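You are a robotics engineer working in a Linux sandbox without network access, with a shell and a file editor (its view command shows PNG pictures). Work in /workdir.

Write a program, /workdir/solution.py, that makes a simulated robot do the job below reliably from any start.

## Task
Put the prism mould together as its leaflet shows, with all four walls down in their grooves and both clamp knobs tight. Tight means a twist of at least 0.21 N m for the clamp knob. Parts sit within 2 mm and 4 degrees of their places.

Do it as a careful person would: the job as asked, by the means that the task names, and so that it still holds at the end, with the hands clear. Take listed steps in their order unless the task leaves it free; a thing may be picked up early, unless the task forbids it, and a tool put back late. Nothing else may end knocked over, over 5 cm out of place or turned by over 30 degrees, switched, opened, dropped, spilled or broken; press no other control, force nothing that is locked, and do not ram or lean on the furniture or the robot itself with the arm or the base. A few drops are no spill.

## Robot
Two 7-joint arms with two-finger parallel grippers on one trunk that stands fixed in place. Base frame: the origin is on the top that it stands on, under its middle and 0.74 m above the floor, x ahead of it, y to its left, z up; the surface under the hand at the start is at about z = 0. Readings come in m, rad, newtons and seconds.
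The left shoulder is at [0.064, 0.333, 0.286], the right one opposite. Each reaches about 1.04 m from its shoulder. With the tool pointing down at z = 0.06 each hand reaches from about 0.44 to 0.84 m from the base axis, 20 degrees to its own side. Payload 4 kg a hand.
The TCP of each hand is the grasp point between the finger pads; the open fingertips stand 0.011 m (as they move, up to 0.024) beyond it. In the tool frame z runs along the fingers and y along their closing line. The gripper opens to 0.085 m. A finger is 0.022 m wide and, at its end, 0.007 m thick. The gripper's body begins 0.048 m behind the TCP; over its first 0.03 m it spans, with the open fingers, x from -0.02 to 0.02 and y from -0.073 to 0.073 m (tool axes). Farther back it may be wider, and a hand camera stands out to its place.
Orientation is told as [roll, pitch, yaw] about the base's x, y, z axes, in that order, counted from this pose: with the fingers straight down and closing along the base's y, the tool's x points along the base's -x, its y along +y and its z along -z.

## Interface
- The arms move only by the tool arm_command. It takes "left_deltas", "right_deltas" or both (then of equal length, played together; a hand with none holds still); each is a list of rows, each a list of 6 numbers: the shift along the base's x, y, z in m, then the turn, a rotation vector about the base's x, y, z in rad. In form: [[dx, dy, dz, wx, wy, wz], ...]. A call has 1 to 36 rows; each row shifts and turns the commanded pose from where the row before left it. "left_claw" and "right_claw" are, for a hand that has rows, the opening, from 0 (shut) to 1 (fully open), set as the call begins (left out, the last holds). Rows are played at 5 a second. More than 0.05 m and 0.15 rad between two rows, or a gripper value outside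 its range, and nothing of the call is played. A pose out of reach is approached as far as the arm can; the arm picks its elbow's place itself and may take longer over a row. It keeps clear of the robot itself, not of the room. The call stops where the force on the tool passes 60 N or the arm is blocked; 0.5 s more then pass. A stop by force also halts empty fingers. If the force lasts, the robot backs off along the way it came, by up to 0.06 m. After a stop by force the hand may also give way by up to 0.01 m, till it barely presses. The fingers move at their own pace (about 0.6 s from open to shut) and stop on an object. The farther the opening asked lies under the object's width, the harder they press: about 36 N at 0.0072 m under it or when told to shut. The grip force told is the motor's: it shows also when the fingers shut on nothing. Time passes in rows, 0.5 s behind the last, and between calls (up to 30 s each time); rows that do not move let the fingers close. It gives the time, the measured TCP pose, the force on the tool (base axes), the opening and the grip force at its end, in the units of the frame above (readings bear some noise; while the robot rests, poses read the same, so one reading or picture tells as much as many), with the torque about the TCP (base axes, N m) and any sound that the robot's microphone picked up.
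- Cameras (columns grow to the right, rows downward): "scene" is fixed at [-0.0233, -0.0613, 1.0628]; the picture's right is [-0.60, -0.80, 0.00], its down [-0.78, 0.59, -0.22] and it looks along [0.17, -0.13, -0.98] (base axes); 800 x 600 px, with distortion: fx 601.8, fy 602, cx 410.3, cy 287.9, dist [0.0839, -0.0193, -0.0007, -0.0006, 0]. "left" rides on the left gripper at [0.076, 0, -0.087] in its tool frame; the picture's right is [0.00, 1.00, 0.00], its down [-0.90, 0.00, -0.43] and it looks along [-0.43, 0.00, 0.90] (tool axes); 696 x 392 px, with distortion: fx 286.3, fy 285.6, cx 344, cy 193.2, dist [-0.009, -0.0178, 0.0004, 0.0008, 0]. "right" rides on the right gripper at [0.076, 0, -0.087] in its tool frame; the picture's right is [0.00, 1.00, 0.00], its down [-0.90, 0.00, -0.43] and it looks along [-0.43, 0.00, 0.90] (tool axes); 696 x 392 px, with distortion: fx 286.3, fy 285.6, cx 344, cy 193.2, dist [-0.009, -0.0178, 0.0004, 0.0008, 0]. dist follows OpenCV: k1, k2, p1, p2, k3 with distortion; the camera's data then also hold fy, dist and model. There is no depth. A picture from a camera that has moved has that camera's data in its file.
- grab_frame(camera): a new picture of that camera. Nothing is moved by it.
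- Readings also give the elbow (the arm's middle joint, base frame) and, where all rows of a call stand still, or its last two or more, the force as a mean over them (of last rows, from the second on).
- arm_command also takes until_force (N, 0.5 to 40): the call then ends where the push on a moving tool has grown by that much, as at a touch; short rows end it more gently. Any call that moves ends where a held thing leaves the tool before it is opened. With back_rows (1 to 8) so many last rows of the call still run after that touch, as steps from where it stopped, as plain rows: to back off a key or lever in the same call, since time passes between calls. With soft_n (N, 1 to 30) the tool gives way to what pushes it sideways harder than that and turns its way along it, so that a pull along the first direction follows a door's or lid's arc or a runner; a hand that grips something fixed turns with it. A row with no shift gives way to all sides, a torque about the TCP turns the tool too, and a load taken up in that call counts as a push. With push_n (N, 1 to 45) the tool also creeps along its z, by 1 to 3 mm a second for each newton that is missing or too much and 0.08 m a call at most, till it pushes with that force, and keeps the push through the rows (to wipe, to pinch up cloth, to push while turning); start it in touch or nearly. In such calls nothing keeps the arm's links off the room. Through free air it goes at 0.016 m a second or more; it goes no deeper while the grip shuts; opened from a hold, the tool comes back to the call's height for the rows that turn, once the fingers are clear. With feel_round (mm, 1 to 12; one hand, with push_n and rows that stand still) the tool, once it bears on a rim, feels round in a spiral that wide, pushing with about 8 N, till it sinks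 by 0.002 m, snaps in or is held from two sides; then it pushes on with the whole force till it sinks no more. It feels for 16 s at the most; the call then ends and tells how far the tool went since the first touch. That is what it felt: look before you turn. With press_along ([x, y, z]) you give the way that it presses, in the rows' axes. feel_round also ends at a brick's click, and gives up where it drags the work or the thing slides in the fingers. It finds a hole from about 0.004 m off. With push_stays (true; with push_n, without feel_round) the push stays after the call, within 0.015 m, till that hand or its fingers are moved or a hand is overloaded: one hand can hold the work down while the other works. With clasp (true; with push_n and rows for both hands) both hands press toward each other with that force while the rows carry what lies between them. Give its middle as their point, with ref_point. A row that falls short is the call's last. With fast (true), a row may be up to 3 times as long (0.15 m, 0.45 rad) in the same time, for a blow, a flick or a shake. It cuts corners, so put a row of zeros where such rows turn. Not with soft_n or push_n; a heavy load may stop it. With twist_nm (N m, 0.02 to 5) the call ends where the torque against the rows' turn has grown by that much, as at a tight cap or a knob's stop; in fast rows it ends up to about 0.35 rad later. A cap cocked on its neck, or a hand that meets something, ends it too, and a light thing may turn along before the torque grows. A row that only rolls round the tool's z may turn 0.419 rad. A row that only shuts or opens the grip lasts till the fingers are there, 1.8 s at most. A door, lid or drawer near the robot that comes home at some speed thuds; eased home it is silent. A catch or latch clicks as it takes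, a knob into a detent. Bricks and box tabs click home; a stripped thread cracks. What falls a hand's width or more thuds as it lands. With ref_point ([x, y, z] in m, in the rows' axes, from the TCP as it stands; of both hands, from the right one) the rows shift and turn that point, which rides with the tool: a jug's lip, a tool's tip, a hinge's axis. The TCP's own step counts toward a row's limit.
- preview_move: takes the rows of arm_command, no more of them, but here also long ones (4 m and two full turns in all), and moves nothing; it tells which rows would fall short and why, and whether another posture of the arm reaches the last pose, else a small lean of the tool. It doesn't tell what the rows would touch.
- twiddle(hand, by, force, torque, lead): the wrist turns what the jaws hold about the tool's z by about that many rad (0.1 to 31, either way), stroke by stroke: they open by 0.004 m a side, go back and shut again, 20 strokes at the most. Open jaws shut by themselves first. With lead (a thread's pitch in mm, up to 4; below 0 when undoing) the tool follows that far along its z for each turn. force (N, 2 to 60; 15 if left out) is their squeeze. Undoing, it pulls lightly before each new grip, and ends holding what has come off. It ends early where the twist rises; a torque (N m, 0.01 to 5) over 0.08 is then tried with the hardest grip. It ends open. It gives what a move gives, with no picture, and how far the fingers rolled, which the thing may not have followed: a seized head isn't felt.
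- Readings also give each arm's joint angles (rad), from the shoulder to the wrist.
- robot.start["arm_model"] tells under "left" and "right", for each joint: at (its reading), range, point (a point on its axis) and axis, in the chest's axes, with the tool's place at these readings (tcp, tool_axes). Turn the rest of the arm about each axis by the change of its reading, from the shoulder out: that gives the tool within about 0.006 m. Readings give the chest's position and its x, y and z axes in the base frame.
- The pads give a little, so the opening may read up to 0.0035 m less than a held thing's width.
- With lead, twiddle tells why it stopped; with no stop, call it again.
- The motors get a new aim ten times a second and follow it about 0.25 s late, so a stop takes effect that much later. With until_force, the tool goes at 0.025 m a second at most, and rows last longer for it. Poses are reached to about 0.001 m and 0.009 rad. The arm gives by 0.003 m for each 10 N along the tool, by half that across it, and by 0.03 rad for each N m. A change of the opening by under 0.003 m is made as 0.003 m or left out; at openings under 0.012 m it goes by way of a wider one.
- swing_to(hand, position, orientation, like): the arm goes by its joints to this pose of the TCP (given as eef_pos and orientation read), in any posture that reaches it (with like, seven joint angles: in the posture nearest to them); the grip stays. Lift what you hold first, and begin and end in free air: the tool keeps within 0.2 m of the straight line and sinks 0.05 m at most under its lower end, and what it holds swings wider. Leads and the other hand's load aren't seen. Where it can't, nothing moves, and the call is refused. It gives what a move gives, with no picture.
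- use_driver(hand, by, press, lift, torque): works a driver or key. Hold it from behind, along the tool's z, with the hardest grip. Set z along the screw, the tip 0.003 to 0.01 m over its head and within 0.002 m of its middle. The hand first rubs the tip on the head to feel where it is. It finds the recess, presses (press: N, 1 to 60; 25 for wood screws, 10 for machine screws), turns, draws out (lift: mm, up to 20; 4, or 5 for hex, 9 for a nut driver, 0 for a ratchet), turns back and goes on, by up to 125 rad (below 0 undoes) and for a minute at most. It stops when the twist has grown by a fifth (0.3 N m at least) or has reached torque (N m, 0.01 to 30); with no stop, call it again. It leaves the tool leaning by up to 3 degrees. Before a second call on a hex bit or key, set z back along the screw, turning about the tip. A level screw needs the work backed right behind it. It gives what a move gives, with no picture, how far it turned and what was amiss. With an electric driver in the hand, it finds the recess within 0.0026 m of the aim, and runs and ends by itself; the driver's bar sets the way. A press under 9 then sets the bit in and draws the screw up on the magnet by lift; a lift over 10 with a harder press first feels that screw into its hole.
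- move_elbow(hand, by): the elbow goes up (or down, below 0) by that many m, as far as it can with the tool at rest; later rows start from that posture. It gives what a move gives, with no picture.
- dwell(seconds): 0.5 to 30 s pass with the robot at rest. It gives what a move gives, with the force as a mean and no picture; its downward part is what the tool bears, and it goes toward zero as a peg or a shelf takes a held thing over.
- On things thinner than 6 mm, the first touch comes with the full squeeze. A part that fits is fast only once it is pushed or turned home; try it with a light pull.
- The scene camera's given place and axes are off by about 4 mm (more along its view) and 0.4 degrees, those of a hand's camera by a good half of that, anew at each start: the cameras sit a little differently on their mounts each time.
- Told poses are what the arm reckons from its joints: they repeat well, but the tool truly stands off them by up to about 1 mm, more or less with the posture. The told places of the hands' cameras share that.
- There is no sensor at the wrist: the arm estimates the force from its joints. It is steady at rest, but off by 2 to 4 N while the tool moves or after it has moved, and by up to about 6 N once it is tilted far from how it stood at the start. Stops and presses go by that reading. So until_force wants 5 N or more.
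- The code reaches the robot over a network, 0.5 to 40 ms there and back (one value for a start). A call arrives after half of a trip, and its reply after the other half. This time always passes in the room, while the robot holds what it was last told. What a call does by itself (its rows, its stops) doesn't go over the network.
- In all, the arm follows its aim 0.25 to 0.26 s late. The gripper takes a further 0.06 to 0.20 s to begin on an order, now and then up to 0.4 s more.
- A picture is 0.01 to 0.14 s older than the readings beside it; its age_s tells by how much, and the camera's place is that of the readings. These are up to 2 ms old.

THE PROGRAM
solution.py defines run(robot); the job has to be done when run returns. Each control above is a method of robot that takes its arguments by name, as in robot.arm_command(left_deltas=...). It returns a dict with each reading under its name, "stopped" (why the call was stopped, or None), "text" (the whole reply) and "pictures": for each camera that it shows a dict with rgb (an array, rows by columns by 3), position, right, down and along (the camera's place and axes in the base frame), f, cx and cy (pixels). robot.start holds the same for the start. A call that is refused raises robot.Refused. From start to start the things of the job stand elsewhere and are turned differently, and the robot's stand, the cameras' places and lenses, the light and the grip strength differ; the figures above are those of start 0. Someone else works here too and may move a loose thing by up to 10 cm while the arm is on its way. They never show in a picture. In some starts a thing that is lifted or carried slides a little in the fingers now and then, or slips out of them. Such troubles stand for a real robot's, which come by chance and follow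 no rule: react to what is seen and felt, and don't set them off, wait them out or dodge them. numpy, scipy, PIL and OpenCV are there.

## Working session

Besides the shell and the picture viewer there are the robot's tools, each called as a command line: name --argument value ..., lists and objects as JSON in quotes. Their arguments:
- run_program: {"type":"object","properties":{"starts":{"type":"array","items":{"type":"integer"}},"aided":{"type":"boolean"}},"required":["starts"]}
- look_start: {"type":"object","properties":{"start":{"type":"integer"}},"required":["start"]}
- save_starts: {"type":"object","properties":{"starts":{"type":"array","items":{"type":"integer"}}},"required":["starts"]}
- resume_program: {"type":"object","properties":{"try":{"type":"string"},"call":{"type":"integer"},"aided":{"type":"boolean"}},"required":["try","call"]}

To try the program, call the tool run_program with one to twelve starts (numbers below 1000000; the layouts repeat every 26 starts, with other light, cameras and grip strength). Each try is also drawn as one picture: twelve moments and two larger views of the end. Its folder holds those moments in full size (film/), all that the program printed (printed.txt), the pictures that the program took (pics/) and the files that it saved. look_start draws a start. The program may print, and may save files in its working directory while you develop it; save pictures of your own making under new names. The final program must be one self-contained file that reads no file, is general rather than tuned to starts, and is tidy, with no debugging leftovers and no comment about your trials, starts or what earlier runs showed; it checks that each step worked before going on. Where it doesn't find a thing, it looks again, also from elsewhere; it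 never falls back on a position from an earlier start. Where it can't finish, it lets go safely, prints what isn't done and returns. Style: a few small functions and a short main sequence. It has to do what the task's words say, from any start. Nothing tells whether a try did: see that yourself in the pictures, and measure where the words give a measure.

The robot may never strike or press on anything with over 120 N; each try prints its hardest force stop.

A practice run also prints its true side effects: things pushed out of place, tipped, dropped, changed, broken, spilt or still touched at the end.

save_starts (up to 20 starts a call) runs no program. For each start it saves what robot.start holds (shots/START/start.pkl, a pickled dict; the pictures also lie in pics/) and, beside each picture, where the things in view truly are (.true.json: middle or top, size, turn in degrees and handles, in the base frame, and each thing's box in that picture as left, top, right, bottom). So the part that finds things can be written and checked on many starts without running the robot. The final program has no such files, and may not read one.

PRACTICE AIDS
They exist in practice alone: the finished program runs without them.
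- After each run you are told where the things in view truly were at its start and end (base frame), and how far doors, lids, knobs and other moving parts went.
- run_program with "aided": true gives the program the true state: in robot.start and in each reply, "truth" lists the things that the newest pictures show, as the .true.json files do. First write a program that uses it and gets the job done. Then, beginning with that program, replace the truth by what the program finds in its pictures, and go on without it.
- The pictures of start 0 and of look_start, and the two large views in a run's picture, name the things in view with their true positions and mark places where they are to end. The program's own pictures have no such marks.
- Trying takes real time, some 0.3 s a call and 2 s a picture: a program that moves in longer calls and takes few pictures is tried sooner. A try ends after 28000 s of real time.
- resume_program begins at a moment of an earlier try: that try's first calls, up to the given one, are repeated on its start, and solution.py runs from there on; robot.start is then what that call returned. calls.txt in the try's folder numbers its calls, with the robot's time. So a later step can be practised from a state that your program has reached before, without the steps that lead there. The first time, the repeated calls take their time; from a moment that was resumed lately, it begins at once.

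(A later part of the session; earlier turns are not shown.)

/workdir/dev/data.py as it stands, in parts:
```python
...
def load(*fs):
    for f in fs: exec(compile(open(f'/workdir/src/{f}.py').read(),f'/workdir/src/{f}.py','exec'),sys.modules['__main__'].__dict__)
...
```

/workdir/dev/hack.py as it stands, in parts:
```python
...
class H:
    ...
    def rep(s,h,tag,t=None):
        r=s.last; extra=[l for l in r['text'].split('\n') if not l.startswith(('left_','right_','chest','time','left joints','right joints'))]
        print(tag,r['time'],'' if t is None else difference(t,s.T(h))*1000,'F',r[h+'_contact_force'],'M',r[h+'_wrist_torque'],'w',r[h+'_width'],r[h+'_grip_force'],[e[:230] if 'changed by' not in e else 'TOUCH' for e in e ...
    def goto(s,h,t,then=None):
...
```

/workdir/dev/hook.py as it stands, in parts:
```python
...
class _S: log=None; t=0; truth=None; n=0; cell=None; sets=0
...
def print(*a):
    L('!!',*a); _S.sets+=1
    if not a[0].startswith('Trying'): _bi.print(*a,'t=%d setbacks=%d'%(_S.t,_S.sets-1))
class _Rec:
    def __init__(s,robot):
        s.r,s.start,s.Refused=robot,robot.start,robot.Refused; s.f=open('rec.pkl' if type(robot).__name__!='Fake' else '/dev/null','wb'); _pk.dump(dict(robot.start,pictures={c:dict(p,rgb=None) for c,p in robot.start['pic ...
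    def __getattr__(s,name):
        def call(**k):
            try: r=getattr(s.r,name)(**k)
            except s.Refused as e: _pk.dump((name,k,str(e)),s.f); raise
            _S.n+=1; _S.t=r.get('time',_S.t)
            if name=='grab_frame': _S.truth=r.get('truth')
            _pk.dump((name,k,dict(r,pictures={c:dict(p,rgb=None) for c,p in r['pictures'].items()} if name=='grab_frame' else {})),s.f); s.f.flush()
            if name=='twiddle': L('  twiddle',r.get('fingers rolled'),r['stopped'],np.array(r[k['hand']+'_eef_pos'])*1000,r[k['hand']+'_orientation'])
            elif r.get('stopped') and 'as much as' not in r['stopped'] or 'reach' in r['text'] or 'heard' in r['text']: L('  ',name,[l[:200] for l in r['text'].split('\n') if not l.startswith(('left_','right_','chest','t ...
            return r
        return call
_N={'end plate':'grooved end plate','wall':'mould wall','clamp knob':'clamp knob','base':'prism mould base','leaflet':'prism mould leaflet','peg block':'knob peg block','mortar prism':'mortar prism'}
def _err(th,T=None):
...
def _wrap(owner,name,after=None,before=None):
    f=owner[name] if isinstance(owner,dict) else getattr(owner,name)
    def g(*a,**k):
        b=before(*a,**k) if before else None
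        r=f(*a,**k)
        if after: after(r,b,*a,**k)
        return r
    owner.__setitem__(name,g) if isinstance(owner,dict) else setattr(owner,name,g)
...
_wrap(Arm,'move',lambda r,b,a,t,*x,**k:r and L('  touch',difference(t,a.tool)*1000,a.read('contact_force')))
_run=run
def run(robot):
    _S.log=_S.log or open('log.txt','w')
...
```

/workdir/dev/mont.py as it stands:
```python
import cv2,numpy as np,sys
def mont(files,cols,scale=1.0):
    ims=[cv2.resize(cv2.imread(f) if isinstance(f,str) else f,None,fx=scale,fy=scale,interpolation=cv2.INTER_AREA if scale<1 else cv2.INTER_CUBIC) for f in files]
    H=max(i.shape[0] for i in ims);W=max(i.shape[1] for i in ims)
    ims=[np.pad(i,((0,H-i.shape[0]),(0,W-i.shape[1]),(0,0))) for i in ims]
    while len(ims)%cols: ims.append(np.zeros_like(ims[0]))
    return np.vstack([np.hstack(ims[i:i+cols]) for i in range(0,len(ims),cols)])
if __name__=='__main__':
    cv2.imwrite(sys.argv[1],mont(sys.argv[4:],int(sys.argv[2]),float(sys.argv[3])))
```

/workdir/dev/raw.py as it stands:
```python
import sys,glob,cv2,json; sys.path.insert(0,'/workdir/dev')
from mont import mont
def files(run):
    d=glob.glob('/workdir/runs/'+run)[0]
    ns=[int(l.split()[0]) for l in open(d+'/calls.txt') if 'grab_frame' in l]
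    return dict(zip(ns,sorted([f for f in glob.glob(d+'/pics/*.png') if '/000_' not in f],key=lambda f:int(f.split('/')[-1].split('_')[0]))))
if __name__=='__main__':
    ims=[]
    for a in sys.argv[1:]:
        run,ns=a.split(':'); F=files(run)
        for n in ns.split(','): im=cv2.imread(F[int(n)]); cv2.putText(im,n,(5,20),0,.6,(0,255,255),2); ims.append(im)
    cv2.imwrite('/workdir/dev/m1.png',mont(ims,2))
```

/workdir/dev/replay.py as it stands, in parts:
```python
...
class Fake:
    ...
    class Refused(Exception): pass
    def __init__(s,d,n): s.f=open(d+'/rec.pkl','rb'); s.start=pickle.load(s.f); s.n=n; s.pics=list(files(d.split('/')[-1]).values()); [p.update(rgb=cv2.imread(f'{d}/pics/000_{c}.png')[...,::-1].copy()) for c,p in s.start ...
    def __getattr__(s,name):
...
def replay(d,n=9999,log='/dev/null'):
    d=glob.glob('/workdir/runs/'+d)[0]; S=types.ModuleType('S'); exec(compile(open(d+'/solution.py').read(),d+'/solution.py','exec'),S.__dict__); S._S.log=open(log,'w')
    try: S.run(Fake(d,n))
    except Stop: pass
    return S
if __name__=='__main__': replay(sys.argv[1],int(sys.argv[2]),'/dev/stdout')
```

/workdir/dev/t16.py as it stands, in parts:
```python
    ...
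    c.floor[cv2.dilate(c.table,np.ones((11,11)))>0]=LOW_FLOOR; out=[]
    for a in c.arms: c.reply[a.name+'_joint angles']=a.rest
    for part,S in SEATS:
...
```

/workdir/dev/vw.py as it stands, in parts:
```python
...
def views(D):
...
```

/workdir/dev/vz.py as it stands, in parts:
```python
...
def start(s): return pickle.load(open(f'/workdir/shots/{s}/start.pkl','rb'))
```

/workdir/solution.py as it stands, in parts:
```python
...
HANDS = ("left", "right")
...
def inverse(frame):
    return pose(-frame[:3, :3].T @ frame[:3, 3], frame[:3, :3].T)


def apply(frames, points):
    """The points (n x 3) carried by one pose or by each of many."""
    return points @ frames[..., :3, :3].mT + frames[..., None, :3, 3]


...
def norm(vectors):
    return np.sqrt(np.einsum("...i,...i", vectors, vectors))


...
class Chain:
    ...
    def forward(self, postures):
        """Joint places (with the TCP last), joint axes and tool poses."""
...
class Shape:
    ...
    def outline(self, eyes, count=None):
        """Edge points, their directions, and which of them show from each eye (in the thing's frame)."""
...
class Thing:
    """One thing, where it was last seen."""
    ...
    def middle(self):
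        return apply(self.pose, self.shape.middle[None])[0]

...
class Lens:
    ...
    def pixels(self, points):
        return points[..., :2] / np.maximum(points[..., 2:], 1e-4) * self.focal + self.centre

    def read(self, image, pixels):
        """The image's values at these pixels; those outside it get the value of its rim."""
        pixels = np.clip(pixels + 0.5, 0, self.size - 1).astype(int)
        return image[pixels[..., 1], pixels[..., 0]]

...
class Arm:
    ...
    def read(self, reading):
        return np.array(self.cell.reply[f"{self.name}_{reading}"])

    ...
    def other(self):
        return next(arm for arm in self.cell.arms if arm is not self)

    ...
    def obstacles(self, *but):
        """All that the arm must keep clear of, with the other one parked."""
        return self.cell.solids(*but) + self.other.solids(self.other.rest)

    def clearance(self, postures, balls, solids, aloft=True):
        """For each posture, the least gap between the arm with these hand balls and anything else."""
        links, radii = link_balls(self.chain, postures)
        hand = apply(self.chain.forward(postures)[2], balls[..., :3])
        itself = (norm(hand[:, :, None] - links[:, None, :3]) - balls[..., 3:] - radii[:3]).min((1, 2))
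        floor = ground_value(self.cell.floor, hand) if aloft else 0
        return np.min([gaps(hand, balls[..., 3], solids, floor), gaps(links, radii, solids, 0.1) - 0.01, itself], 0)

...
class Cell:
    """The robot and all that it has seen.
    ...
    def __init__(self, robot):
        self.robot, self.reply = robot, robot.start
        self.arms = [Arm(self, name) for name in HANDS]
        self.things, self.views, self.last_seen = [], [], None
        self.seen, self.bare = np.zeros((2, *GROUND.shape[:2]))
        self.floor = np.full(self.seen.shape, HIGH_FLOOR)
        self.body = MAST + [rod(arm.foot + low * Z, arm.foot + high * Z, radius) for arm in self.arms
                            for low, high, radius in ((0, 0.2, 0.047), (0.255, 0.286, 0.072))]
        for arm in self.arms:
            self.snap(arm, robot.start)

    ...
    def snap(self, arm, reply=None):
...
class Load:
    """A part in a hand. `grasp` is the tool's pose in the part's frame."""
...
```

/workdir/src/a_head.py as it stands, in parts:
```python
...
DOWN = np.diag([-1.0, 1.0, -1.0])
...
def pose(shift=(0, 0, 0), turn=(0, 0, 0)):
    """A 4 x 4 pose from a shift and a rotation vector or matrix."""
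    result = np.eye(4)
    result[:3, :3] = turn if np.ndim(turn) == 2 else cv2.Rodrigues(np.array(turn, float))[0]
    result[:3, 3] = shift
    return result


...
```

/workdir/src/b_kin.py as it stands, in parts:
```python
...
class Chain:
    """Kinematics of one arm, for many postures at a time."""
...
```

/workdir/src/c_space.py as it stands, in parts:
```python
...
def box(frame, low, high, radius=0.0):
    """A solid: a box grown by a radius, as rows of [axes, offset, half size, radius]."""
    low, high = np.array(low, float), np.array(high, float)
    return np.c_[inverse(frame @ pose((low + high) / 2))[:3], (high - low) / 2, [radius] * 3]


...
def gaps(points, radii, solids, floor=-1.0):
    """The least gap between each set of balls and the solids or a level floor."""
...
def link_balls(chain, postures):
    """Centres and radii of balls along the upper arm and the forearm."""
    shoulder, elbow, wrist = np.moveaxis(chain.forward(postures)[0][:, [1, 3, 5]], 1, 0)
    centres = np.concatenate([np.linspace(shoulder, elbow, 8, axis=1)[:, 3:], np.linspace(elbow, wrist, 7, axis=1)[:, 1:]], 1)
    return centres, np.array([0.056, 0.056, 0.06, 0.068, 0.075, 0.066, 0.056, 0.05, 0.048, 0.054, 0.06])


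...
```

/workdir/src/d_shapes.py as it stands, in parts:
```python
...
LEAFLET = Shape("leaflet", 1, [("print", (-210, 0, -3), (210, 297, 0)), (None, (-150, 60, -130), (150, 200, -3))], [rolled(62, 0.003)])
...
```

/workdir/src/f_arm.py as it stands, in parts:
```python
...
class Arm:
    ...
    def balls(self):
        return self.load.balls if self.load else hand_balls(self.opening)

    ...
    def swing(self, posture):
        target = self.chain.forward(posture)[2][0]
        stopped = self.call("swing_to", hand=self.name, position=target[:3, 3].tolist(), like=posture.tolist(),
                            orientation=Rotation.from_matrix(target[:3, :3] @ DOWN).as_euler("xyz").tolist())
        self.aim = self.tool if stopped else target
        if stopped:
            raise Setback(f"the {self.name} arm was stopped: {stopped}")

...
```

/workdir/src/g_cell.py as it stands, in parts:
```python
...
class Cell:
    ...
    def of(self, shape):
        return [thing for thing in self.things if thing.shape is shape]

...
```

View /workdir/dev/m1.png

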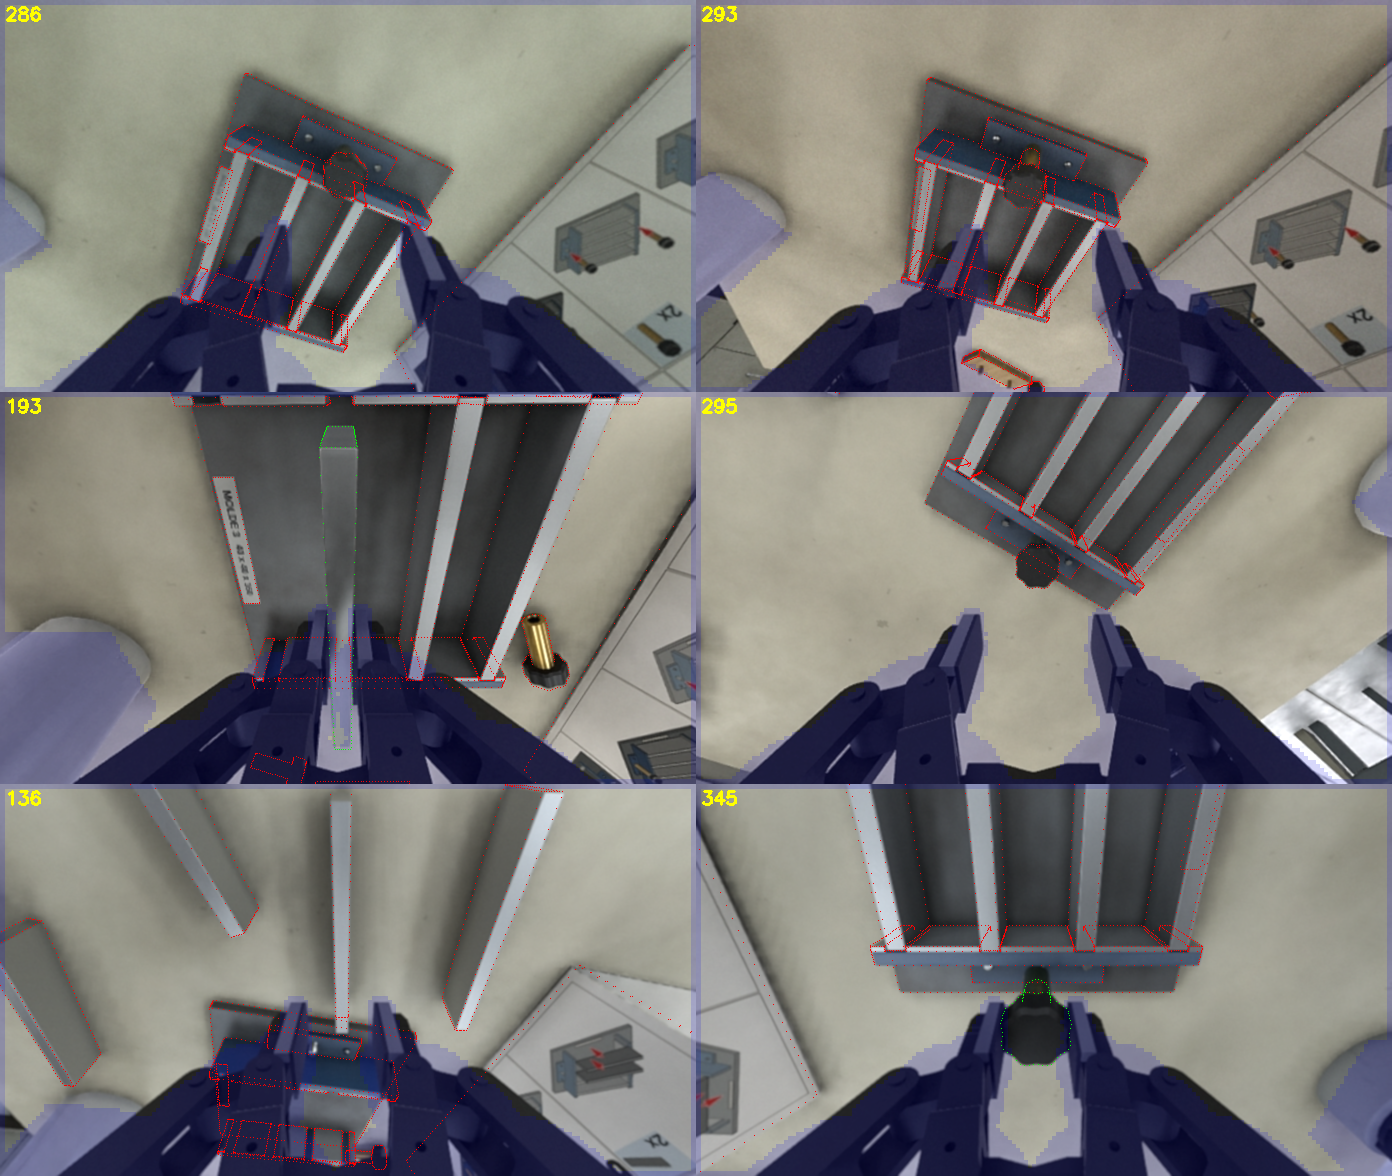

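```bash
cd /workdir/dev; cat > state.txt <<'E'
def _dump():
    c=_S.cell
    if c is None or not hasattr(c,'floor'): return
    T=lambda t:(t.shape.name,{k:v for k,v in t.__dict__.items() if k!='shape'})
    if not hasattr(_S,'sf'): _S.sf=open(getattr(_S,'dir','.')+'/state.pkl','wb')
    _pk.dump(dict(n=_S.n,things=[T(t) for t in c.things],views=[getattr(v,'n',0) for v in c.views],last_seen=c.last_seen,maps=np.float16([c.seen,c.bare,c.floor]) if getattr(_S,'snapped',1) else None,
      arms=[dict(aim=a.aim,opening=a.opening,mount=a.lens.mount_error,tc=a.lens.table_colours,load=a.load and (T(a.load.thing),{k:v for k,v in a.load.__dict__.items() if k!='thing'})) for a in c.arms]),_S.sf); _S.sf.flush(); _S.snapped=0
_wrap(Cell,'snap',lambda r,*a,**k:(setattr(r,'n',_S.n),setattr(_S,'snapped',1)))
_ga=_Rec.__getattr__
_Rec.__getattr__=lambda s,n:(_dump(),_ga(s,n))[1]
E
python3 - <<'E'
s=open('hook.py').read().replace("_run=run\n",open('state.txt').read()+"_run=run\n"); open('hook.py','w').write(s)
E
cat > mkstate.py <<'E'
from replay import *
for r in sys.argv[1:]:
    d='/workdir/runs/'+r; S=types.ModuleType('S'); exec(open(d+'/solution.py').read()+open('state.txt').read(),S.__dict__); S._S.log=open('/tmp/%s.log'%r,'w'); S._S.dir=d
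    try: S.run(Fake(d,9999))
    except Stop: pass
    print(r,S._S.n)
E
cat > at.py <<'E'
"at(run,n): the Cell (current src) as it was after call n and its computing (pre=True: before the computing)"
from data import *
import __main__ as M, functools, re
from raw import files
from mont import mont
load(*[f.split('/')[-1][:-3] for f in sorted(glob.glob('/workdir/src/*.py'))])
np.set_printoptions(precision=2,suppress=True,linewidth=170)
def _all(f):
    f=open(f,'rb'); o=[]
    while True:
        try: o.append(pickle.load(f))
        except Exception: return o
@functools.lru_cache(8)
def data(run):
    d=glob.glob('/workdir/runs/'+run)[0]; R=_all(d+'/rec.pkl'); st=R[0]
    for c,p in st['pictures'].items(): p['rgb']=cv2.imread(f'{d}/pics/000_{c}.png')[...,::-1].copy()
    calls=[('start',{},st)]; ref={}
    for x in R[1:]:
        if isinstance(x[2],str): ref.setdefault(len(calls)-1,[]).append(x)
        else: calls.append(x)
    S={}; m=None
    for s in _all(d+'/state.pkl'):
        m=s['maps']=m if s['maps'] is None else s['maps']; S.setdefault(s['n'],s)
    return calls,ref,S,files(run)
class C0: pass
def _thing(t):
    th=M.Thing(next(s for s in M.SHAPES if s.name==t[0]),None); th.__dict__.update(t[1]); return th
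def at(run,n,pre=False,views=1):
    calls,ref,S,F=data(run); s=S[n-1 if pre else n]; r=C0(); r.start=calls[0][2]
    sn=M.Cell.snap; M.Cell.snap=lambda *a:None; c=M.Cell(r); M.Cell.snap=sn
    c.things=[_thing(t) for t in s['things']]; c.last_seen=s['last_seen']
    for a,x in zip(c.arms,s['arms']):
        a.aim,a.opening,a.lens.mount_error,a.lens.table_colours=x['aim'],x['opening'],x['mount'],list(x['tc'])
        if x['load']: a.load=M.Load.__new__(M.Load); a.load.__dict__.update(x['load'][1],thing=_thing(x['load'][0]))
    last=lambda k:next(x[2] for x in calls[k::-1] if x[0]!='grab_frame')
    ns=[k for k in s['views']+([n] if pre and n in F else []) if k] or [max(k for k in F if k<=n)]
    for k in ns[-views:] if views else []:
        c.reply=last(k); h=calls[k][1]['camera']; p=dict(calls[k][2]['pictures'][h],rgb=cv2.imread(F[k])[...,::-1].copy()); c.arm=c.arms[M.HANDS.index(h)]
        c.snap(c.arm,dict(pictures={h:p})).n=k; c.truth=calls[k][2].get('truth')
    c.reply=last(n); c.seen,c.bare,c.floor=np.float64(s['maps'])
    return c
def err(c,th,T=None):
    m=M.apply(th.pose if T is None else T,th.shape.middle[None])[0]; k={'end plate':'plate','wall':'wall','clamp knob':'clamp'}[th.shape.name]
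    return min([(m-t['centre'])*1000 for t in c.truth if k in t['name']]+[np.full(3,999)],key=M.norm)
def draw(c,v=None,k=1,items=None,gain=140):
    v=v or c.views[-1]; im=np.clip((np.maximum(v.light[...,::-1],0)**(1/2.2))*gain,0,255).astype(np.uint8); im[~v.free]=im[~v.free]*.85+[35,0,0]
    im=cv2.resize(im,None,fx=k,fy=k,interpolation=cv2.INTER_CUBIC)
    for sh,T,col in items or [(t.shape,t.pose,(0,0,255)) for t in c.things]+[(a.load.thing.shape,a.load.thing.pose,(0,255,0)) for a in c.arms if a.load]:
        L=M.inverse(v.pose)@T; P,_,ok=sh.outline(M.inverse(L)[:3,3]); u=((v.lens.pixels(M.apply(L,P[ok]))+.5)*k).astype(int); u=u[(u>=0).all(1)&(u<im.shape[1::-1]).all(1)]
        im[u[:,1],u[:,0]]=col
    cv2.putText(im,str(v.n),(5,20),0,.6,(0,255,255),2); return im
if __name__=='__main__':
    ims=[]; k=1
    for a in sys.argv[1:]:
        if ':' not in a: k=float(a); continue
        run,ns=a.split(':'); ims+=[draw(at(run,int(n)),k=k) for n in ns.split(',')]
    cv2.imwrite('/workdir/dev/m1.png',mont(ims,max(1,int(2.05/k))))
E
export OMP_NUM_THREADS=1; (python3 mkstate.py 020_start23 020_start9 020_start20 020_start2 > o0.txt 2>&1 &); python3 mkstate.py 020_start55 020_start58; cat o0.txt
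cat > t20.py <<'E'
from at import *
for run,n in('020_start23',115),('020_start58',228),('020_start58',453):
    calls,ref,S,F=data(run); print(run,{k:len(v) for k,v in ref.items()})
    for m in sorted(k for k in ref if n<=k<n+12)[:3]:
        c=at(run,m,views=0); k=ref[m][0][1]; a=c.arms[HANDS.index(k['hand'])]; q=np.array(k['like'])
        T=a.chain.forward(np.linspace(a.posture,q,9))[2]
        print(m,a.posture,q,bool(a.load),T[0,:3,3],T[-1,:3,3],T[:,2,3],'dev',norm(T[:,:3,3]-np.linspace(T[0,:3,3],T[-1,:3,3],9)).max().round(2),a.clearance(np.linspace(a.posture,q,9),a.balls,a.obstacles(),False)*100, a.other.posture)
E
python3 t20.py
```

```text
Still running in the background as job /tmp/bash_jobs.1000/f3cdf2b8c821 (pid 4737).
```

```bash
cat /tmp/bash_jobs.1000/f3cdf2b8c821/std{out,err} | sed 's/  */ /g' | cut -c1-420; cd /workdir; tail -qn1 runs/020_*/log.txt
```

```text
Not done: the left knob, the right knob. t=971 setbacks=13
020_start55 396
Not done: the left knob, the right knob. t=1851 setbacks=16
020_start58 817
Not done: the right end plate, wall 1, wall 2, wall 3, wall 4, the left knob, the right knob. t=287 setbacks=14
020_start23 151
Not done: the left knob, the right knob. t=1025 setbacks=20
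020_start9 497
Not done: the left knob, the right knob. t=1224 setbacks=12
020_start20 552
Not done: wall 4, the left knob, the right knob. t=395 setbacks=14
020_start2 223
020_start23 {115: 1, 118: 1, 120: 1, 122: 1, 124: 1, 126: 1, 128: 1, 130: 1, 132: 1, 134: 1, 136: 1, 138: 1, 140: 1, 142: 1}
115 [-1.35 0.48 -1.3 2.38 -2.21 -0.6 -0.8 ] [-0.74 0.25 -0.82 2.38 -1.48 0.05 -0.71] True [ 0.35 -0.43 0.13] [ 0.47 -0.27 0.19] [0.13 0.14 0.14 0.15 0.16 0.17 0.17 0.18 0.19] dev 0.04 [4.23 4.23 4.23 3.93 3.09 2.82 3.15 4.07 4.23] [-1.3 0.05 -0. 1.55 0. 1.4 1.5 ]
118 [-0.96 0.32 -1.06 2.42 -1.73 -0.27 -0.66] [-0.61 0.19 -0.88 2.46 -1.16 0.04 -0.61] True [ 0.44 -0.34 0.16] [ 0.41 -0.2 0.18] [0.16 0.17 0.17 0.17 0.17 0.18 0.18 0.18 0.18] dev 0.02 [4.23 4.23 4.23 4.23 4.23 4.23 4.23 4.23 4.23] [-1.3 0.05 -0. 1.55 0. 1.4 1.5 ]
120 [-0.96 0.32 -1.06 2.42 -1.74 -0.27 -0.66] [-0.45 0.29 -0.53 2.29 -0.88 0.33 -0.35] True [ 0.44 -0.34 0.16] [ 0.44 -0.21 0.17] [0.16 0.17 0.17 0.18 0.18 0.18 0.18 0.18 0.17] dev 0.04 [4.23 4.23 4.23 4.23 4.23 4.23 4.23 4.23 4.22] [-1.3 0.05 -0. 1.55 0. 1.4 1.5 ]
020_start58 {228: 1, 230: 1, 233: 1, 382: 1, 453: 1}
228 [ 0.63 0.41 -0.24 1.74 -0.86 -0.05 -1.14] [ 0.46 0.54 -0.79 1.22 -1.34 -0.69 -0.59] True [ 0.53 -0.18 0.34] [ 0.63 -0.2 0.6 ] [0.34 0.38 0.42 0.46 0.5 0.53 0.56 0.58 0.6 ] dev 0.05 [0.56 0.74 1.09 1.57 2.08 2.49 2.98 3.56 4.2 ] [ 1.2 0.06 -0.11 1.54 0.01 1.41 0.31]
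230 [ 0.63 0.41 -0.23 1.74 -0.86 -0.05 -1.14] [ 0.55 0.51 -0.63 1.39 -1.29 -0.61 -0.76] True [ 0.53 -0.18 0.34] [ 0.6 -0.22 0.52] [0.34 0.37 0.4 0.42 0.45 0.47 0.49 0.51 0.52] dev 0.03 [0.53 0.52 0.61 0.78 1.03 1.27 1.4 1.58 1.8 ] [ 1.2 0.06 -0.11 1.54 0.01 1.41 0.31]
233 [ 0.65 0.48 -0.2 1.71 -0.93 -0.12 -1.16] [ 0.57 0.95 -1.13 1.47 -1.59 -0.88 -0.6 ] True [ 0.57 -0.17 0.32] [ 0.4 -0.3 0.22] [0.32 0.31 0.3 0.29 0.28 0.26 0.25 0.23 0.22] dev 0.04 [0.64 0.05 0.1 0.12 0.45 1.14 2.02 2.23 2.67] [ 1.2 0.06 -0.11 1.54 0.01 1.41 0.31]
020_start58 {228: 1, 230: 1, 233: 1, 382: 1, 453: 1}
453 [-1.25 0.68 -0.03 1.65 -0.5 0.98 -1.03] [-1.06 0.86 0.01 1.56 -0.83 1.41 2.52] True [ 0.34 -0.72 0.12] [ 0.45 -0.57 0.15] [0.12 0.12 0.12 0.12 0.12 0.13 0.13 0.14 0.15] dev 0.01 [4.25 4.25 4.25 4.25 4.25 4.25 4.25 4.25 4.25] [-1.18 0.04 0.13 1.55 -0.01 1.4 -0.01]
223   396 cpu 52.604600902
552  1224 cpu 166.351553506
151   288 cpu 38.279876032
396   971 cpu 296.416468848
817  1851 cpu 338.131022038
497  1026 cpu 99.638009433
```

```bash
cd /workdir/dev; cat > t20.py <<'E'
from at import *
for d in sorted(glob.glob('/workdir/runs/020_*')):
    run=d.split('/')[-1]; calls,ref,S,F=data(run); c=at(run,5,views=0)
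    L=[(m,x,'REF') for m in ref for x in ref[m]]+[(m-1,x,'ok') for m,x in enumerate(calls) if x[0]=='swing_to']
    for m,x,s in sorted(L,key=lambda l:l[0]):
        k=x[1]; h=k['hand']; a=c.arms[HANDS.index(h)]; r=next(y[2] for y in calls[m::-1] if y[0]!='grab_frame'); p=np.array(r[h+'_joint angles']); q=np.array(k['like']); ld=r[h+'_grip_force']>5
        T=a.chain.forward(np.linspace(p,q,9))[2]; tilt=np.degrees(np.arccos(-T[:,2,2]))
        off=np.abs(np.array(x[2][h+'_joint angles'])-q).max() if s=='ok' else 0
        if s=='REF' and not 122<m<140 or ld and (p[5]*q[5]<0 or abs(p[6]-q[6])>3) or off>.3: print(run[9:],m,s,ld,p,q,'tilt',tilt[[0,4,8]].round(),'z',T[[0,8],2,3],'off %.2f'%off)
E
OMP_NUM_THREADS=1 python3 t20.py | sed 's/  */ /g'; ../dev/lg 020_start23 95 116 | cut -c1-170; python3 at.py 020_start23:120
```

```text
 96 210 touch [-0.44 -0.27 8.38 -0.11 3.21 -0.61] [-0.2 -0.2 -4.3]
 96 210 inserted [-0.44 -0.27 0.38 -0.11 3.21 -0.61] [-0.2 -0.2 -4.3]
 96 210 let go [305.16 -114.49 10. ] [-0.44 -0.27 0.38 -0.11 3.21 -0.61]
100 216 confirm 0.67 end plate at [305. -120.1 30. ] yaw -0.1 tilt 0.1 | err [0. -0.1 0. ] yaw 90.0 tilt 0
100 216 take right end plate [355.21 -413.94 20. ] grasp 0 tilt 12 [-1.06 0.74 -0.98 2.49 -1.46 -0.57 -1.49]
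106 226 confirm 0.73 end plate at [355.6 -413.9 20. ] yaw -9.1 tilt 0.0 | err [-0.4 0.1 0. ] yaw 81.0 tilt 0
110 233 confirm 0.81 end plate at [355.6 -413.9 20. ] yaw -9.2 tilt 0.0 | err [-0.4 0.1 0. ] yaw 81.0 tilt 0
113 239 width 0.0108 27.6
115 240 inspect [-0.23 -0.55 -0.26 -1.67 -1.1 1.06] 0.0108 end plate at [354.6 -413.9 107.6] yaw -9.1 tilt 0.1 | err [-0.4 0.1 -0.4] yaw 81.0 tilt 0Traceback (most recent call last):
  File "/workdir/dev/t20.py", line 3, in <module>
    run=d.split('/')[-1]; calls,ref,S,F=data(run); c=at(run,5,views=0)
                                                     ~~^^^^^^^^^^^^^^^
  File "/workdir/dev/at.py", line 36, in at
    ns=[k for k in s['views']+([n] if pre and n in F else []) if k] or [max(k for k in F if k<=n)]
                                                                        ~~~^^^^^^^^^^^^^^^^^^^^^^
ValueError: max() iterable argument is empty
```

View /workdir/dev/m1.png

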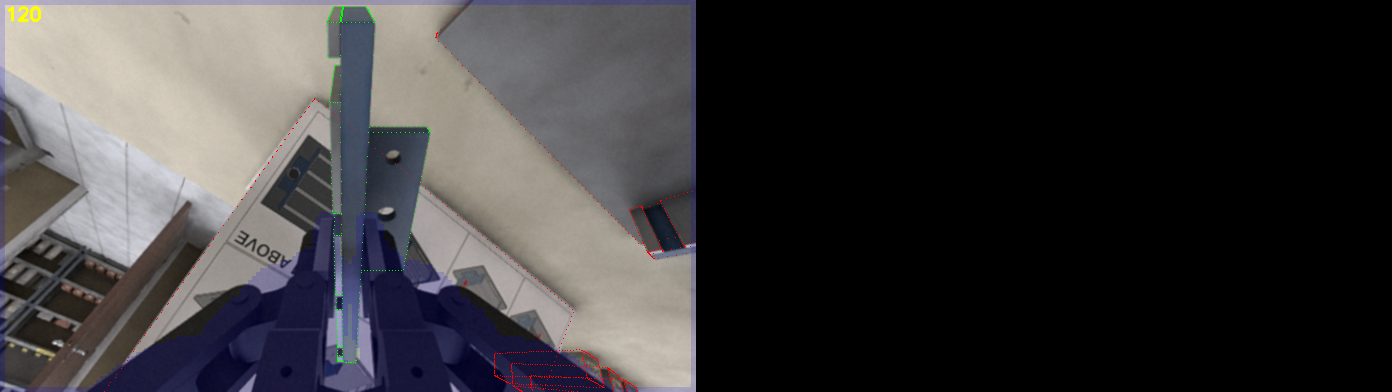

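```bash
cd /workdir/dev; sed -i 's/c=at(run,5,views=0)/c=at(run,100,views=0)/; s/,.off %.2f.%off)/,"off %.2f"%off,"leaf",gaps(T[:,None,:3,3],0,c.of(LEAFLET)[0].solids)[[0,4,8]])/' t20.py; OMP_NUM_THREADS=1 python3 t20.py | sed 's/  */ /g' | cut -c1-220
```

```text
20 30 ok False [ 0.73 -0.3 -1.5 1.67 -0.09 1.5 1.34] [ 0.64 -0.86 -0.97 1.25 -0.21 1.33 1.03] tilt [12. 34. 64.] z [0.36 0.61] off 0.44 leaf [0.8 0.84 0.95]
20 31 REF False [ 0.77 -0.64 -1.29 1.25 0.24 1.33 0.7 ] [ 0.54 -1.43 -0.44 0.83 -0.32 1.16 0.72] tilt [ 64. 93. 128.] z [0.61 0.77] off 0.00 leaf [0.95 1.08 1.29]
20 31 REF False [ 0.77 -0.64 -1.29 1.25 0.24 1.33 0.7 ] [ 1.09 -0.79 -1.26 1.49 0.65 1.69 0.55] tilt [64. 70. 81.] z [0.61 0.61] off 0.00 leaf [0.95 0.9 0.88]
20 31 ok False [ 0.77 -0.64 -1.29 1.25 0.24 1.33 0.7 ] [ 0.89 -1.18 -0.46 0.98 -0.24 0.99 0.36] tilt [ 64. 89. 122.] z [0.61 0.89] off 1.56 leaf [0.95 1.07 1.25]
20 251 ok True [ 0.16 0.2 -0.19 2.08 0.42 0.56 0.13] [ 0.78 0.49 -0.14 2.22 0.54 -0.34 -0.23] tilt [22. 32. 44.] z [0.21 0.15] off 0.01 leaf [0.11 0.13 0.33]
20 385 ok False [-1.3 0.05 -0. 1.55 0. 1.41 0.09] [-0.43 -0.01 -0.06 2. -0.55 0.76 1.01] tilt [ 8. 21. 34.] z [0.39 0.32] off 0.36 leaf [0.94 0.74 0.52]
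20 453 ok True [-0.58 0.26 -0.06 1.84 0.16 0.48 -0.55] [-0.13 0.14 -0.18 1.9 0.68 -0.34 -0.55] tilt [33. 58. 79.] z [0.27 0.51] off 0.03 leaf [0.15 0.12 0.25]
20 483 ok True [ 1.19 0.6 -0.02 1.32 -0.29 0.49 0.21] [ 1.15 0.62 0.04 2.26 -0.98 -0.79 0.24] tilt [44. 50. 56.] z [0.3 0.15] off 0.02 leaf [0.6 0.46 0.2 ]
23 41 ok False [ 2.16 -0.6 -0.9 1.61 0.04 1.12 0.32] [ 2.35 -0.86 -0.26 1.5 0.44 0.52 -0.14] tilt [ 54. 86. 117.] z [0.54 0.94] off 0.47 leaf [1.04 1.08 1.05]
23 115 REF True [-1.35 0.48 -1.3 2.38 -2.21 -0.6 -0.8 ] [-0.74 0.25 -0.82 2.38 -1.48 0.05 -0.71] tilt [12. 28. 36.] z [0.13 0.19] off 0.00 leaf [0.2 0.13 0.12]
23 118 REF True [-0.96 0.32 -1.06 2.42 -1.73 -0.27 -0.66] [-0.61 0.19 -0.88 2.46 -1.16 0.04 -0.61] tilt [29. 33. 33.] z [0.16 0.18] off 0.00 leaf [0.14 0.14 0.17]
23 120 REF True [-0.96 0.32 -1.06 2.42 -1.74 -0.27 -0.66] [-0.45 0.29 -0.53 2.29 -0.88 0.33 -0.35] tilt [29. 35. 32.] z [0.16 0.17] off 0.00 leaf [0.14 0.11 0.14]
23 122 REF True [-0.96 0.32 -1.06 2.42 -1.74 -0.27 -0.66] [-0.45 0.29 -0.53 2.29 -0.88 0.33 -0.35] tilt [29. 35. 32.] z [0.16 0.17] off 0.00 leaf [0.14 0.11 0.14]
23 124 REF True [-0.96 0.32 -1.06 2.42 -1.74 -0.27 -0.66] [-0.45 0.29 -0.53 2.29 -0.88 0.33 -0.35] tilt [29. 35. 32.] z [0.16 0.17] off 0.00 leaf [0.14 0.11 0.14]
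23 126 REF True [-0.96 0.32 -1.06 2.42 -1.74 -0.27 -0.66] [-0.45 0.29 -0.53 2.29 -0.88 0.33 -0.35] tilt [29. 35. 32.] z [0.16 0.17] off 0.00 leaf [0.14 0.11 0.14]
23 128 REF True [-0.96 0.32 -1.06 2.42 -1.74 -0.27 -0.66] [-0.45 0.29 -0.53 2.29 -0.88 0.33 -0.35] tilt [29. 35. 32.] z [0.16 0.17] off 0.00 leaf [0.14 0.11 0.14]
23 130 REF True [-0.96 0.32 -1.06 2.42 -1.74 -0.27 -0.66] [-0.45 0.29 -0.53 2.29 -0.88 0.33 -0.35] tilt [29. 35. 32.] z [0.16 0.17] off 0.00 leaf [0.14 0.11 0.14]
23 132 REF True [-0.96 0.32 -1.06 2.42 -1.74 -0.27 -0.66] [-0.45 0.29 -0.53 2.29 -0.88 0.33 -0.35] tilt [29. 35. 32.] z [0.16 0.17] off 0.00 leaf [0.14 0.11 0.14]
23 134 REF True [-0.96 0.32 -1.06 2.42 -1.74 -0.27 -0.66] [-0.45 0.29 -0.53 2.29 -0.88 0.33 -0.35] tilt [29. 35. 32.] z [0.16 0.17] off 0.00 leaf [0.14 0.11 0.14]
23 136 REF True [-0.96 0.32 -1.06 2.42 -1.74 -0.27 -0.66] [-0.45 0.29 -0.53 2.29 -0.88 0.33 -0.35] tilt [29. 35. 32.] z [0.16 0.17] off 0.00 leaf [0.14 0.11 0.14]
23 138 REF True [-0.96 0.32 -1.06 2.42 -1.74 -0.27 -0.66] [-0.45 0.29 -0.53 2.29 -0.88 0.33 -0.35] tilt [29. 35. 32.] z [0.16 0.17] off 0.00 leaf [0.14 0.11 0.14]
23 140 REF True [-0.96 0.32 -1.06 2.42 -1.74 -0.27 -0.66] [-0.45 0.29 -0.53 2.29 -0.88 0.33 -0.35] tilt [29. 35. 32.] z [0.16 0.17] off 0.00 leaf [0.14 0.11 0.14]
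23 142 REF True [-0.96 0.32 -1.06 2.42 -1.74 -0.27 -0.66] [-0.45 0.29 -0.53 2.29 -0.88 0.33 -0.35] tilt [29. 35. 32.] z [0.16 0.17] off 0.00 leaf [0.14 0.11 0.14]
58 227 ok True [ 0.77 0.29 0.29 2.25 -0.52 0.58 -1.54] [ 0.62 0.42 -0.25 1.74 -0.93 -0.05 -1.06] tilt [12. 35. 59.] z [0.13 0.34] off 0.07 leaf [0.27 0.16 0.14]
58 228 REF True [ 0.63 0.41 -0.24 1.74 -0.86 -0.05 -1.14] [ 0.46 0.54 -0.79 1.22 -1.34 -0.69 -0.59] tilt [59. 77. 83.] z [0.34 0.6 ] off 0.00 leaf [0.14 0.24 0.34]
58 230 REF True [ 0.63 0.41 -0.23 1.74 -0.86 -0.05 -1.14] [ 0.55 0.51 -0.63 1.39 -1.29 -0.61 -0.76] tilt [59. 73. 78.] z [0.34 0.52] off 0.00 leaf [0.14 0.2 0.26]
58 233 REF True [ 0.65 0.48 -0.2 1.71 -0.93 -0.12 -1.16] [ 0.57 0.95 -1.13 1.47 -1.59 -0.88 -0.6 ] tilt [59. 57. 41.] z [0.32 0.22] off 0.00 leaf [0.1 0.13 0.19]
58 235 ok True [ 0.65 0.48 -0.2 1.71 -0.92 -0.13 -1.17] [ 0.62 0.63 -0.46 1.47 -0.1 0.5 -0.74] tilt [59. 51. 38.] z [0.32 0.25] off 0.04 leaf [0.1 0.17 0.21]
58 381 ok False [ 1.06 -0.28 -1.38 1.62 -0.21 1.85 0.53] [ 0.96 -0.92 -0.57 1.03 0. 1.79 1.14] tilt [16. 30. 69.] z [0.39 0.7 ] off 2.65 leaf [0.83 0.87 0.94]
58 382 REF False [-1.69 0.5 1.81 1.07 0.84 2.05 0.49] [ 0.59 -0.57 -0.24 1.26 0.04 1.53 1.36] tilt [69. 25. 53.] z [0.7 0.69] off 0.00 leaf [0.94 0.99 0.66]
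58 453 REF True [-1.25 0.68 -0.03 1.65 -0.5 0.98 -1.03] [-1.06 0.86 0.01 1.56 -0.83 1.41 2.52] tilt [25. 40. 56.] z [0.12 0.15] off 0.00 leaf [0.37 0.28 0.2 ]
58 456 ok True [-0.88 0.52 -0.01 1.66 -0.68 0.47 -0.68] [-0.43 0.59 -0. 1.89 -1. -0.18 -0.13] tilt [37. 41. 44.] z [0.22 0.16] off 0.04 leaf [0.36 0.29 0.23]/workdir/dev/t20.py:7: RuntimeWarning: invalid value encountered in arccos
  T=a.chain.forward(np.linspace(p,q,9))[2]; tilt=np.degrees(np.arccos(-T[:,2,2]))
```

```bash
cd /workdir/dev; cat > t21.py <<'E'
from at import *
out=[]
for d in sorted(glob.glob('/workdir/runs/%s_*'%sys.argv[1])):
    run=d.split('/')[-1]; calls,ref,S,F=data(run); lf=at(run,100,views=0).of(LEAFLET)[0]
    Fm=pose(lf.pose[:3,3]*[1,1,0],np.arctan2(lf.pose[1,0],lf.pose[0,0])*Z); ob=[box(Fm,(-.21,0,0),(.21,.188,.266))]
    L=[(m,x,'REF') for m in ref for x in ref[m]]+[(m-1,x,'ok') for m,x in enumerate(calls) if x[0]=='swing_to']
    for m,x,s in sorted(L,key=lambda l:l[0]):
        if m<12: continue
        c=at(run,m,views=0); k=x[1]; h=k['hand']; a=c.arms[HANDS.index(h)]; Q=np.linspace(a.posture,k['like'],9)
        T=a.chain.forward(Q)[2]; g=gaps(apply(T,a.balls[:,:3]),a.balls[:,3],ob); gl=gaps(*link_balls(a.chain,Q),ob)
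        if (s=='REF' and not 120<m<144) or min(g.min(),gl.min())<.03: print(run[9:],m,s,a.load and a.load.thing.shape.name,'hand',g[[0,-1]]*100,'%.1f link %.1f'%(g.min()*100,gl.min()*100),'dt %.1f dq %.1f'%((x[2]['time']-c.reply['time']) if s=='ok' else 0,np.abs(Q[0]-Q[-1]).max()))
E
OMP_NUM_THREADS=1 python3 t21.py 020 | sed 's/  */ /g' | cut -c1-120 | awk '{printf "%s | ",$0}' | cut -c1-5000
```

```text
2 38 ok None hand [15.16 1.07] 0.2 link 18.4 dt 5.5 dq 0.6 | 2 39 ok None hand [ 1.07 11.61] -0.0 link 14.8 dt 2.3 dq 0.6 | 2 50 ok None hand [-2.8 -0.4] -3.2 link 12.8 dt 1.8 dq 0.3 | 2 51 ok None hand [-0.4 42.27] -0.4 link 24.2 dt 2.7 dq 0.8 | 2 77 ok end plate hand [30.51 2. ] 1.9 link 14.5 dt 3.9 dq 1.0 | 2 78 ok end plate hand [2.01 9.36] 2.0 link 14.4 dt 3.5 dq 1.0 | 2 122 ok None hand [ 5.57 -0.2 ] -0.6 link 11.6 dt 2.3 dq 0.6 | 2 134 ok wall hand [-0.12 3.67] -0.2 link 11.6 dt 4.8 dq 1.3 | 2 149 ok None hand [3.68 0.14] -2.1 link 11.6 dt 2.6 dq 0.8 | 2 161 ok wall hand [0.24 8.7 ] -2.1 link 12.5 dt 3.0 dq 0.8 | 2 188 ok wall hand [ 9.96 13.68] 2.7 link 18.6 dt 5.0 dq 1.4 | 20 31 REF None hand [ 80.25 113.26] 80.3 link 70.3 dt 0.0 dq 0.9 | 20 31 REF None hand [80.25 73.94] 73.9 link 70.3 dt 0.0 dq 0.4 | 20 43 ok None hand [27.71 7.67] -1.1 link 16.6 dt 3.1 dq 0.7 | 20 52 ok None hand [12.99 7.13] 0.1 link 15.9 dt 2.2 dq 0.5 | 20 67 ok None hand [ 3.27 -0.55] -0.6 link 11.2 dt 3.2 dq 0.9 | 20 79 ok end plate hand [-0.54 5.02] -2.8 link 11.9 dt 3.5 dq 1.0 | 20 93 ok None hand [ 5.03 -1.79] -2.4 link 12.3 dt 2.7 dq 0.8 | 20 94 ok None hand [-1.77 19.5 ] -1.8 link 12.5 dt 2.7 dq 0.8 | 20 122 ok None hand [5.74 2.31] -2.7 link 11.7 dt 3.2 dq 0.9 | 20 134 ok wall hand [2.07 3.99] -1.3 link 14.3 dt 2.1 dq 0.5 | 20 148 ok None hand [ 4.06 13.06] 0.5 link 13.6 dt 2.4 dq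 0.7 | 20 250 ok clamp knob hand [ 5.11 -0.49] -2.7 link 9.9 dt 2.0 dq 0.4 | 20 251 ok clamp knob hand [-0.53 19.13] -1.7 link 17.1 dt 3.3 dq 0.9 | 20 311 ok None hand [9.8 0.58] 0.6 link 23.6 dt 4.1 dq 1.3 | 20 312 ok None hand [0.5 5.78] 0.5 link 20.3 dt 1.9 dq 0.4 | 20 408 ok None hand [4.72 5.99] -1.5 link 7.9 dt 3.0 dq 0.9 | 20 417 ok None hand [-1.38 1.93] -2.8 link 4.4 dt 9.5 dq 1.0 | 20 418 ok None hand [ 1.88 35.08] 1.9 link 19.3 dt 3.2 dq 1.0 | 20 439 ok None hand [ 5.54 -2.8 ] -2.8 link 7.2 dt 2.5 dq 0.7 | 20 452 ok clamp knob hand [-0.67 4.4 ] -2.1 link 7.1 dt 4.6 dq 0.6 | 20 453 ok clamp knob hand [ 4.48 18.64] 1.0 link 23.6 dt 3.2 dq 0.8 | 23 50 ok None hand [10.76 2.56] 2.6 link 16.7 dt 5.3 dq 1.3 | 23 51 ok None hand [2.52 9.59] -1.8 link 16.2 dt 3.0 dq 0.8 | 23 60 ok None hand [14.76 -1.35] -1.4 link 10.8 dt 2.4 dq 0.5 | 23 61 ok None hand [-1.36 22.62] -1.9 link 19.0 dt 2.1 dq 0.5 | 23 74 ok None hand [11.4 2.03] 2.0 link 10.8 dt 3.2 dq 0.9 | 23 75 ok None hand [2.11 9.11] 0.7 link 10.3 dt 3.2 dq 0.9 | 23 87 ok end plate hand [9.12 6.99] -2.8 link 12.1 dt 3.6 dq 1.0 | 23 101 ok None hand [7. 0.87] 0.9 link 13.4 dt 2.7 dq 0.7 | 23 102 ok None hand [ 0.82 -2.1 ] -2.1 link 13.3 dt 2.5 dq 0.7 | 23 103 ok None hand [-2.1 11.95] -2.1 link 15.5 dt 2.8 dq 0.7 | 23 115 REF end plate hand [ 7.83 -0.3 ] -0.3 link 20.5 dt 0.0 dq 0.7 | 23 117 ok end plate hand [ 7.83 -0.3 ] -0.3 link 21.4 dt 2.5 dq 0.5 | 23 118 REF end plate hand [-0.3 6.84] -0.3 link 21.6 dt 0.0 dq 0.6 | 23 120 REF end plate hand [-0.3 0.78] -0.3 link 17.9 dt 0.0 dq 0.9 | 23 122 REF end plate hand [-0.3 0.77] -0.3 link 17.9 dt 0.0 dq 0.9 | 23 124 REF end plate hand [-0.3 0.78] -0.3 link 17.9 dt 0.0 dq 0.9 | 23 126 REF end plate hand [-0.3 0.78] -0.3 link 17.9 dt 0.0 dq 0.9 | 23 128 REF end plate hand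 [-0.3 0.77] -0.3 link 17.9 dt 0.0 dq 0.9 | 23 130 REF end plate hand [-0.3 0.77] -0.3 link 17.9 dt 0.0 dq 0.9 | 23 132 REF end plate hand [-0.3 0.77] -0.3 link 17.9 dt 0.0 dq 0.9 | 23 134 REF end plate hand [-0.3 0.77] -0.3 link 17.9 dt 0.0 dq 0.9 | 23 136 REF end plate hand [-0.3 0.77] -0.3 link 17.9 dt 0.0 dq 0.9 | 23 138 REF end plate hand [-0.3 0.77] -0.3 link 17.9 dt 0.0 dq 0.9 | 23 140 REF end plate hand [-0.3 0.77] -0.3 link 17.9 dt 0.0 dq 0.9 | 23 142 REF end plate hand [-0.3 0.77] -0.3 link 17.9 dt 0.0 dq 0.9 | 23 146 ok None hand [ 0.75 -1.38] -2.1 link 16.3 dt 2.7 dq 0.7 | 23 147 ok None hand [-1.41 10.13] -1.4 link 16.4 dt 2.5 dq 0.6 | 55 57 ok None hand [ 7.82 -2.64] -2.6 link 10.7 dt 1.9 dq 0.5 | 55 58 ok None hand [-2.61 6.13] -2.8 link 10.4 dt 1.9 dq 0.4 | 55 70 ok end plate hand [6.12 5.72] -2.4 link 12.5 dt 4.6 dq 1.4 | 55 234 ok clamp knob hand [8.51 8.7 ] 2.0 link 8.6 dt 7.3 dq 1.6 | 55 235 ok clamp knob hand [8.71 5.09] -0.3 link 26.7 dt 3.9 dq 1.1 | 55 236 ok clamp knob hand [ 5.04 -2.1 ] -2.1 link 12.9 dt 2.3 dq 0.5 | 55 246 ok None hand [-2.1 -0.76] -2.1 link 12.4 dt 2.7 dq 0.7 | 55 260 ok clamp knob hand [ 1.53 10.37] 1.5 link 15.8 dt 2.2 dq 0.3 | 55 261 ok clamp knob hand [10.48 -1.29] -1.8 link 16.0 dt 2.5 dq 0.7 | 55 262 ok clamp knob hand [-1.21 10.39] -1.7 link 18.7 dt 2.5 dq 0.7 | 55 308 ok None hand [12.86 -0.4 ] -1.6 link 20.9 dt 6.1 dq 1.2 | 55 309 ok None hand [-0.4 8.77] -0.6 link 21.0 dt 4.3 dq 1.2 | 58 41 ok None hand [32.91 14.78] 2.0 link 17.3 dt 3.7 dq 1.2 | 58 52 ok None hand [ 4.11 19.51] -1.8 link 16.9 dt 2.7 dq 0.7 | 58 166 ok wall hand [ 4.48 10.62] 2.7 link 15.0 dt 3.2 dq 0.9 | 58 227 ok wall hand [17.08 2.39] -0.3 link 21.5 dt 3.6 dq 0.6 | 58 228 REF wall hand [ 2.38 25.8 ] 2.4 link 23.1 dt 0.0 dq 0.6 | 58 230 REF wall hand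 [ 2
```

```bash
cd /workdir; cat src/a_head.py src/b_kin.py > solution.py; python3 - <<'E'
import pickle
s=pickle.load(open('/workdir/runs/020_start23/rec.pkl','rb'))
open('/workdir/solution.py','a').write('MODEL=%r\nCHEST=%r\n'%(s['arm_model'],list(s['chest position']))+'''
def run(robot):
    ch=Chain(MODEL['right'],CHEST); p=np.array(robot.start['right_joint angles']); q=np.array([-0.45,0.29,-0.53,2.29,-0.88,0.33,-0.35]); o=[]
    def sw(x):
        T=ch.forward(x)[2][0]
        try: r=robot.swing_to(hand='right',position=T[:3,3].tolist(),like=x.tolist(),orientation=Rotation.from_matrix(T[:3,:3]@DOWN).as_euler('xyz').tolist()); return round(np.abs(r['right_joint angles']-x).max().item(),2)
        except robot.Refused as e: return 'REF'
    for f in(.8,.6,.45,.3,.15): o.append((f,sw(p+f*(q-p)),sw(p)))
    print(o); print([sw(p+f*(q-p)) for f in np.arange(1,11)/10], 'back',sw(p))
    d=np.array([.6,0,0,0,0,0,0]); print('aside',sw(p+d),sw(q+d),sw(p+d))
''')
E
```

```text
(no output)
```

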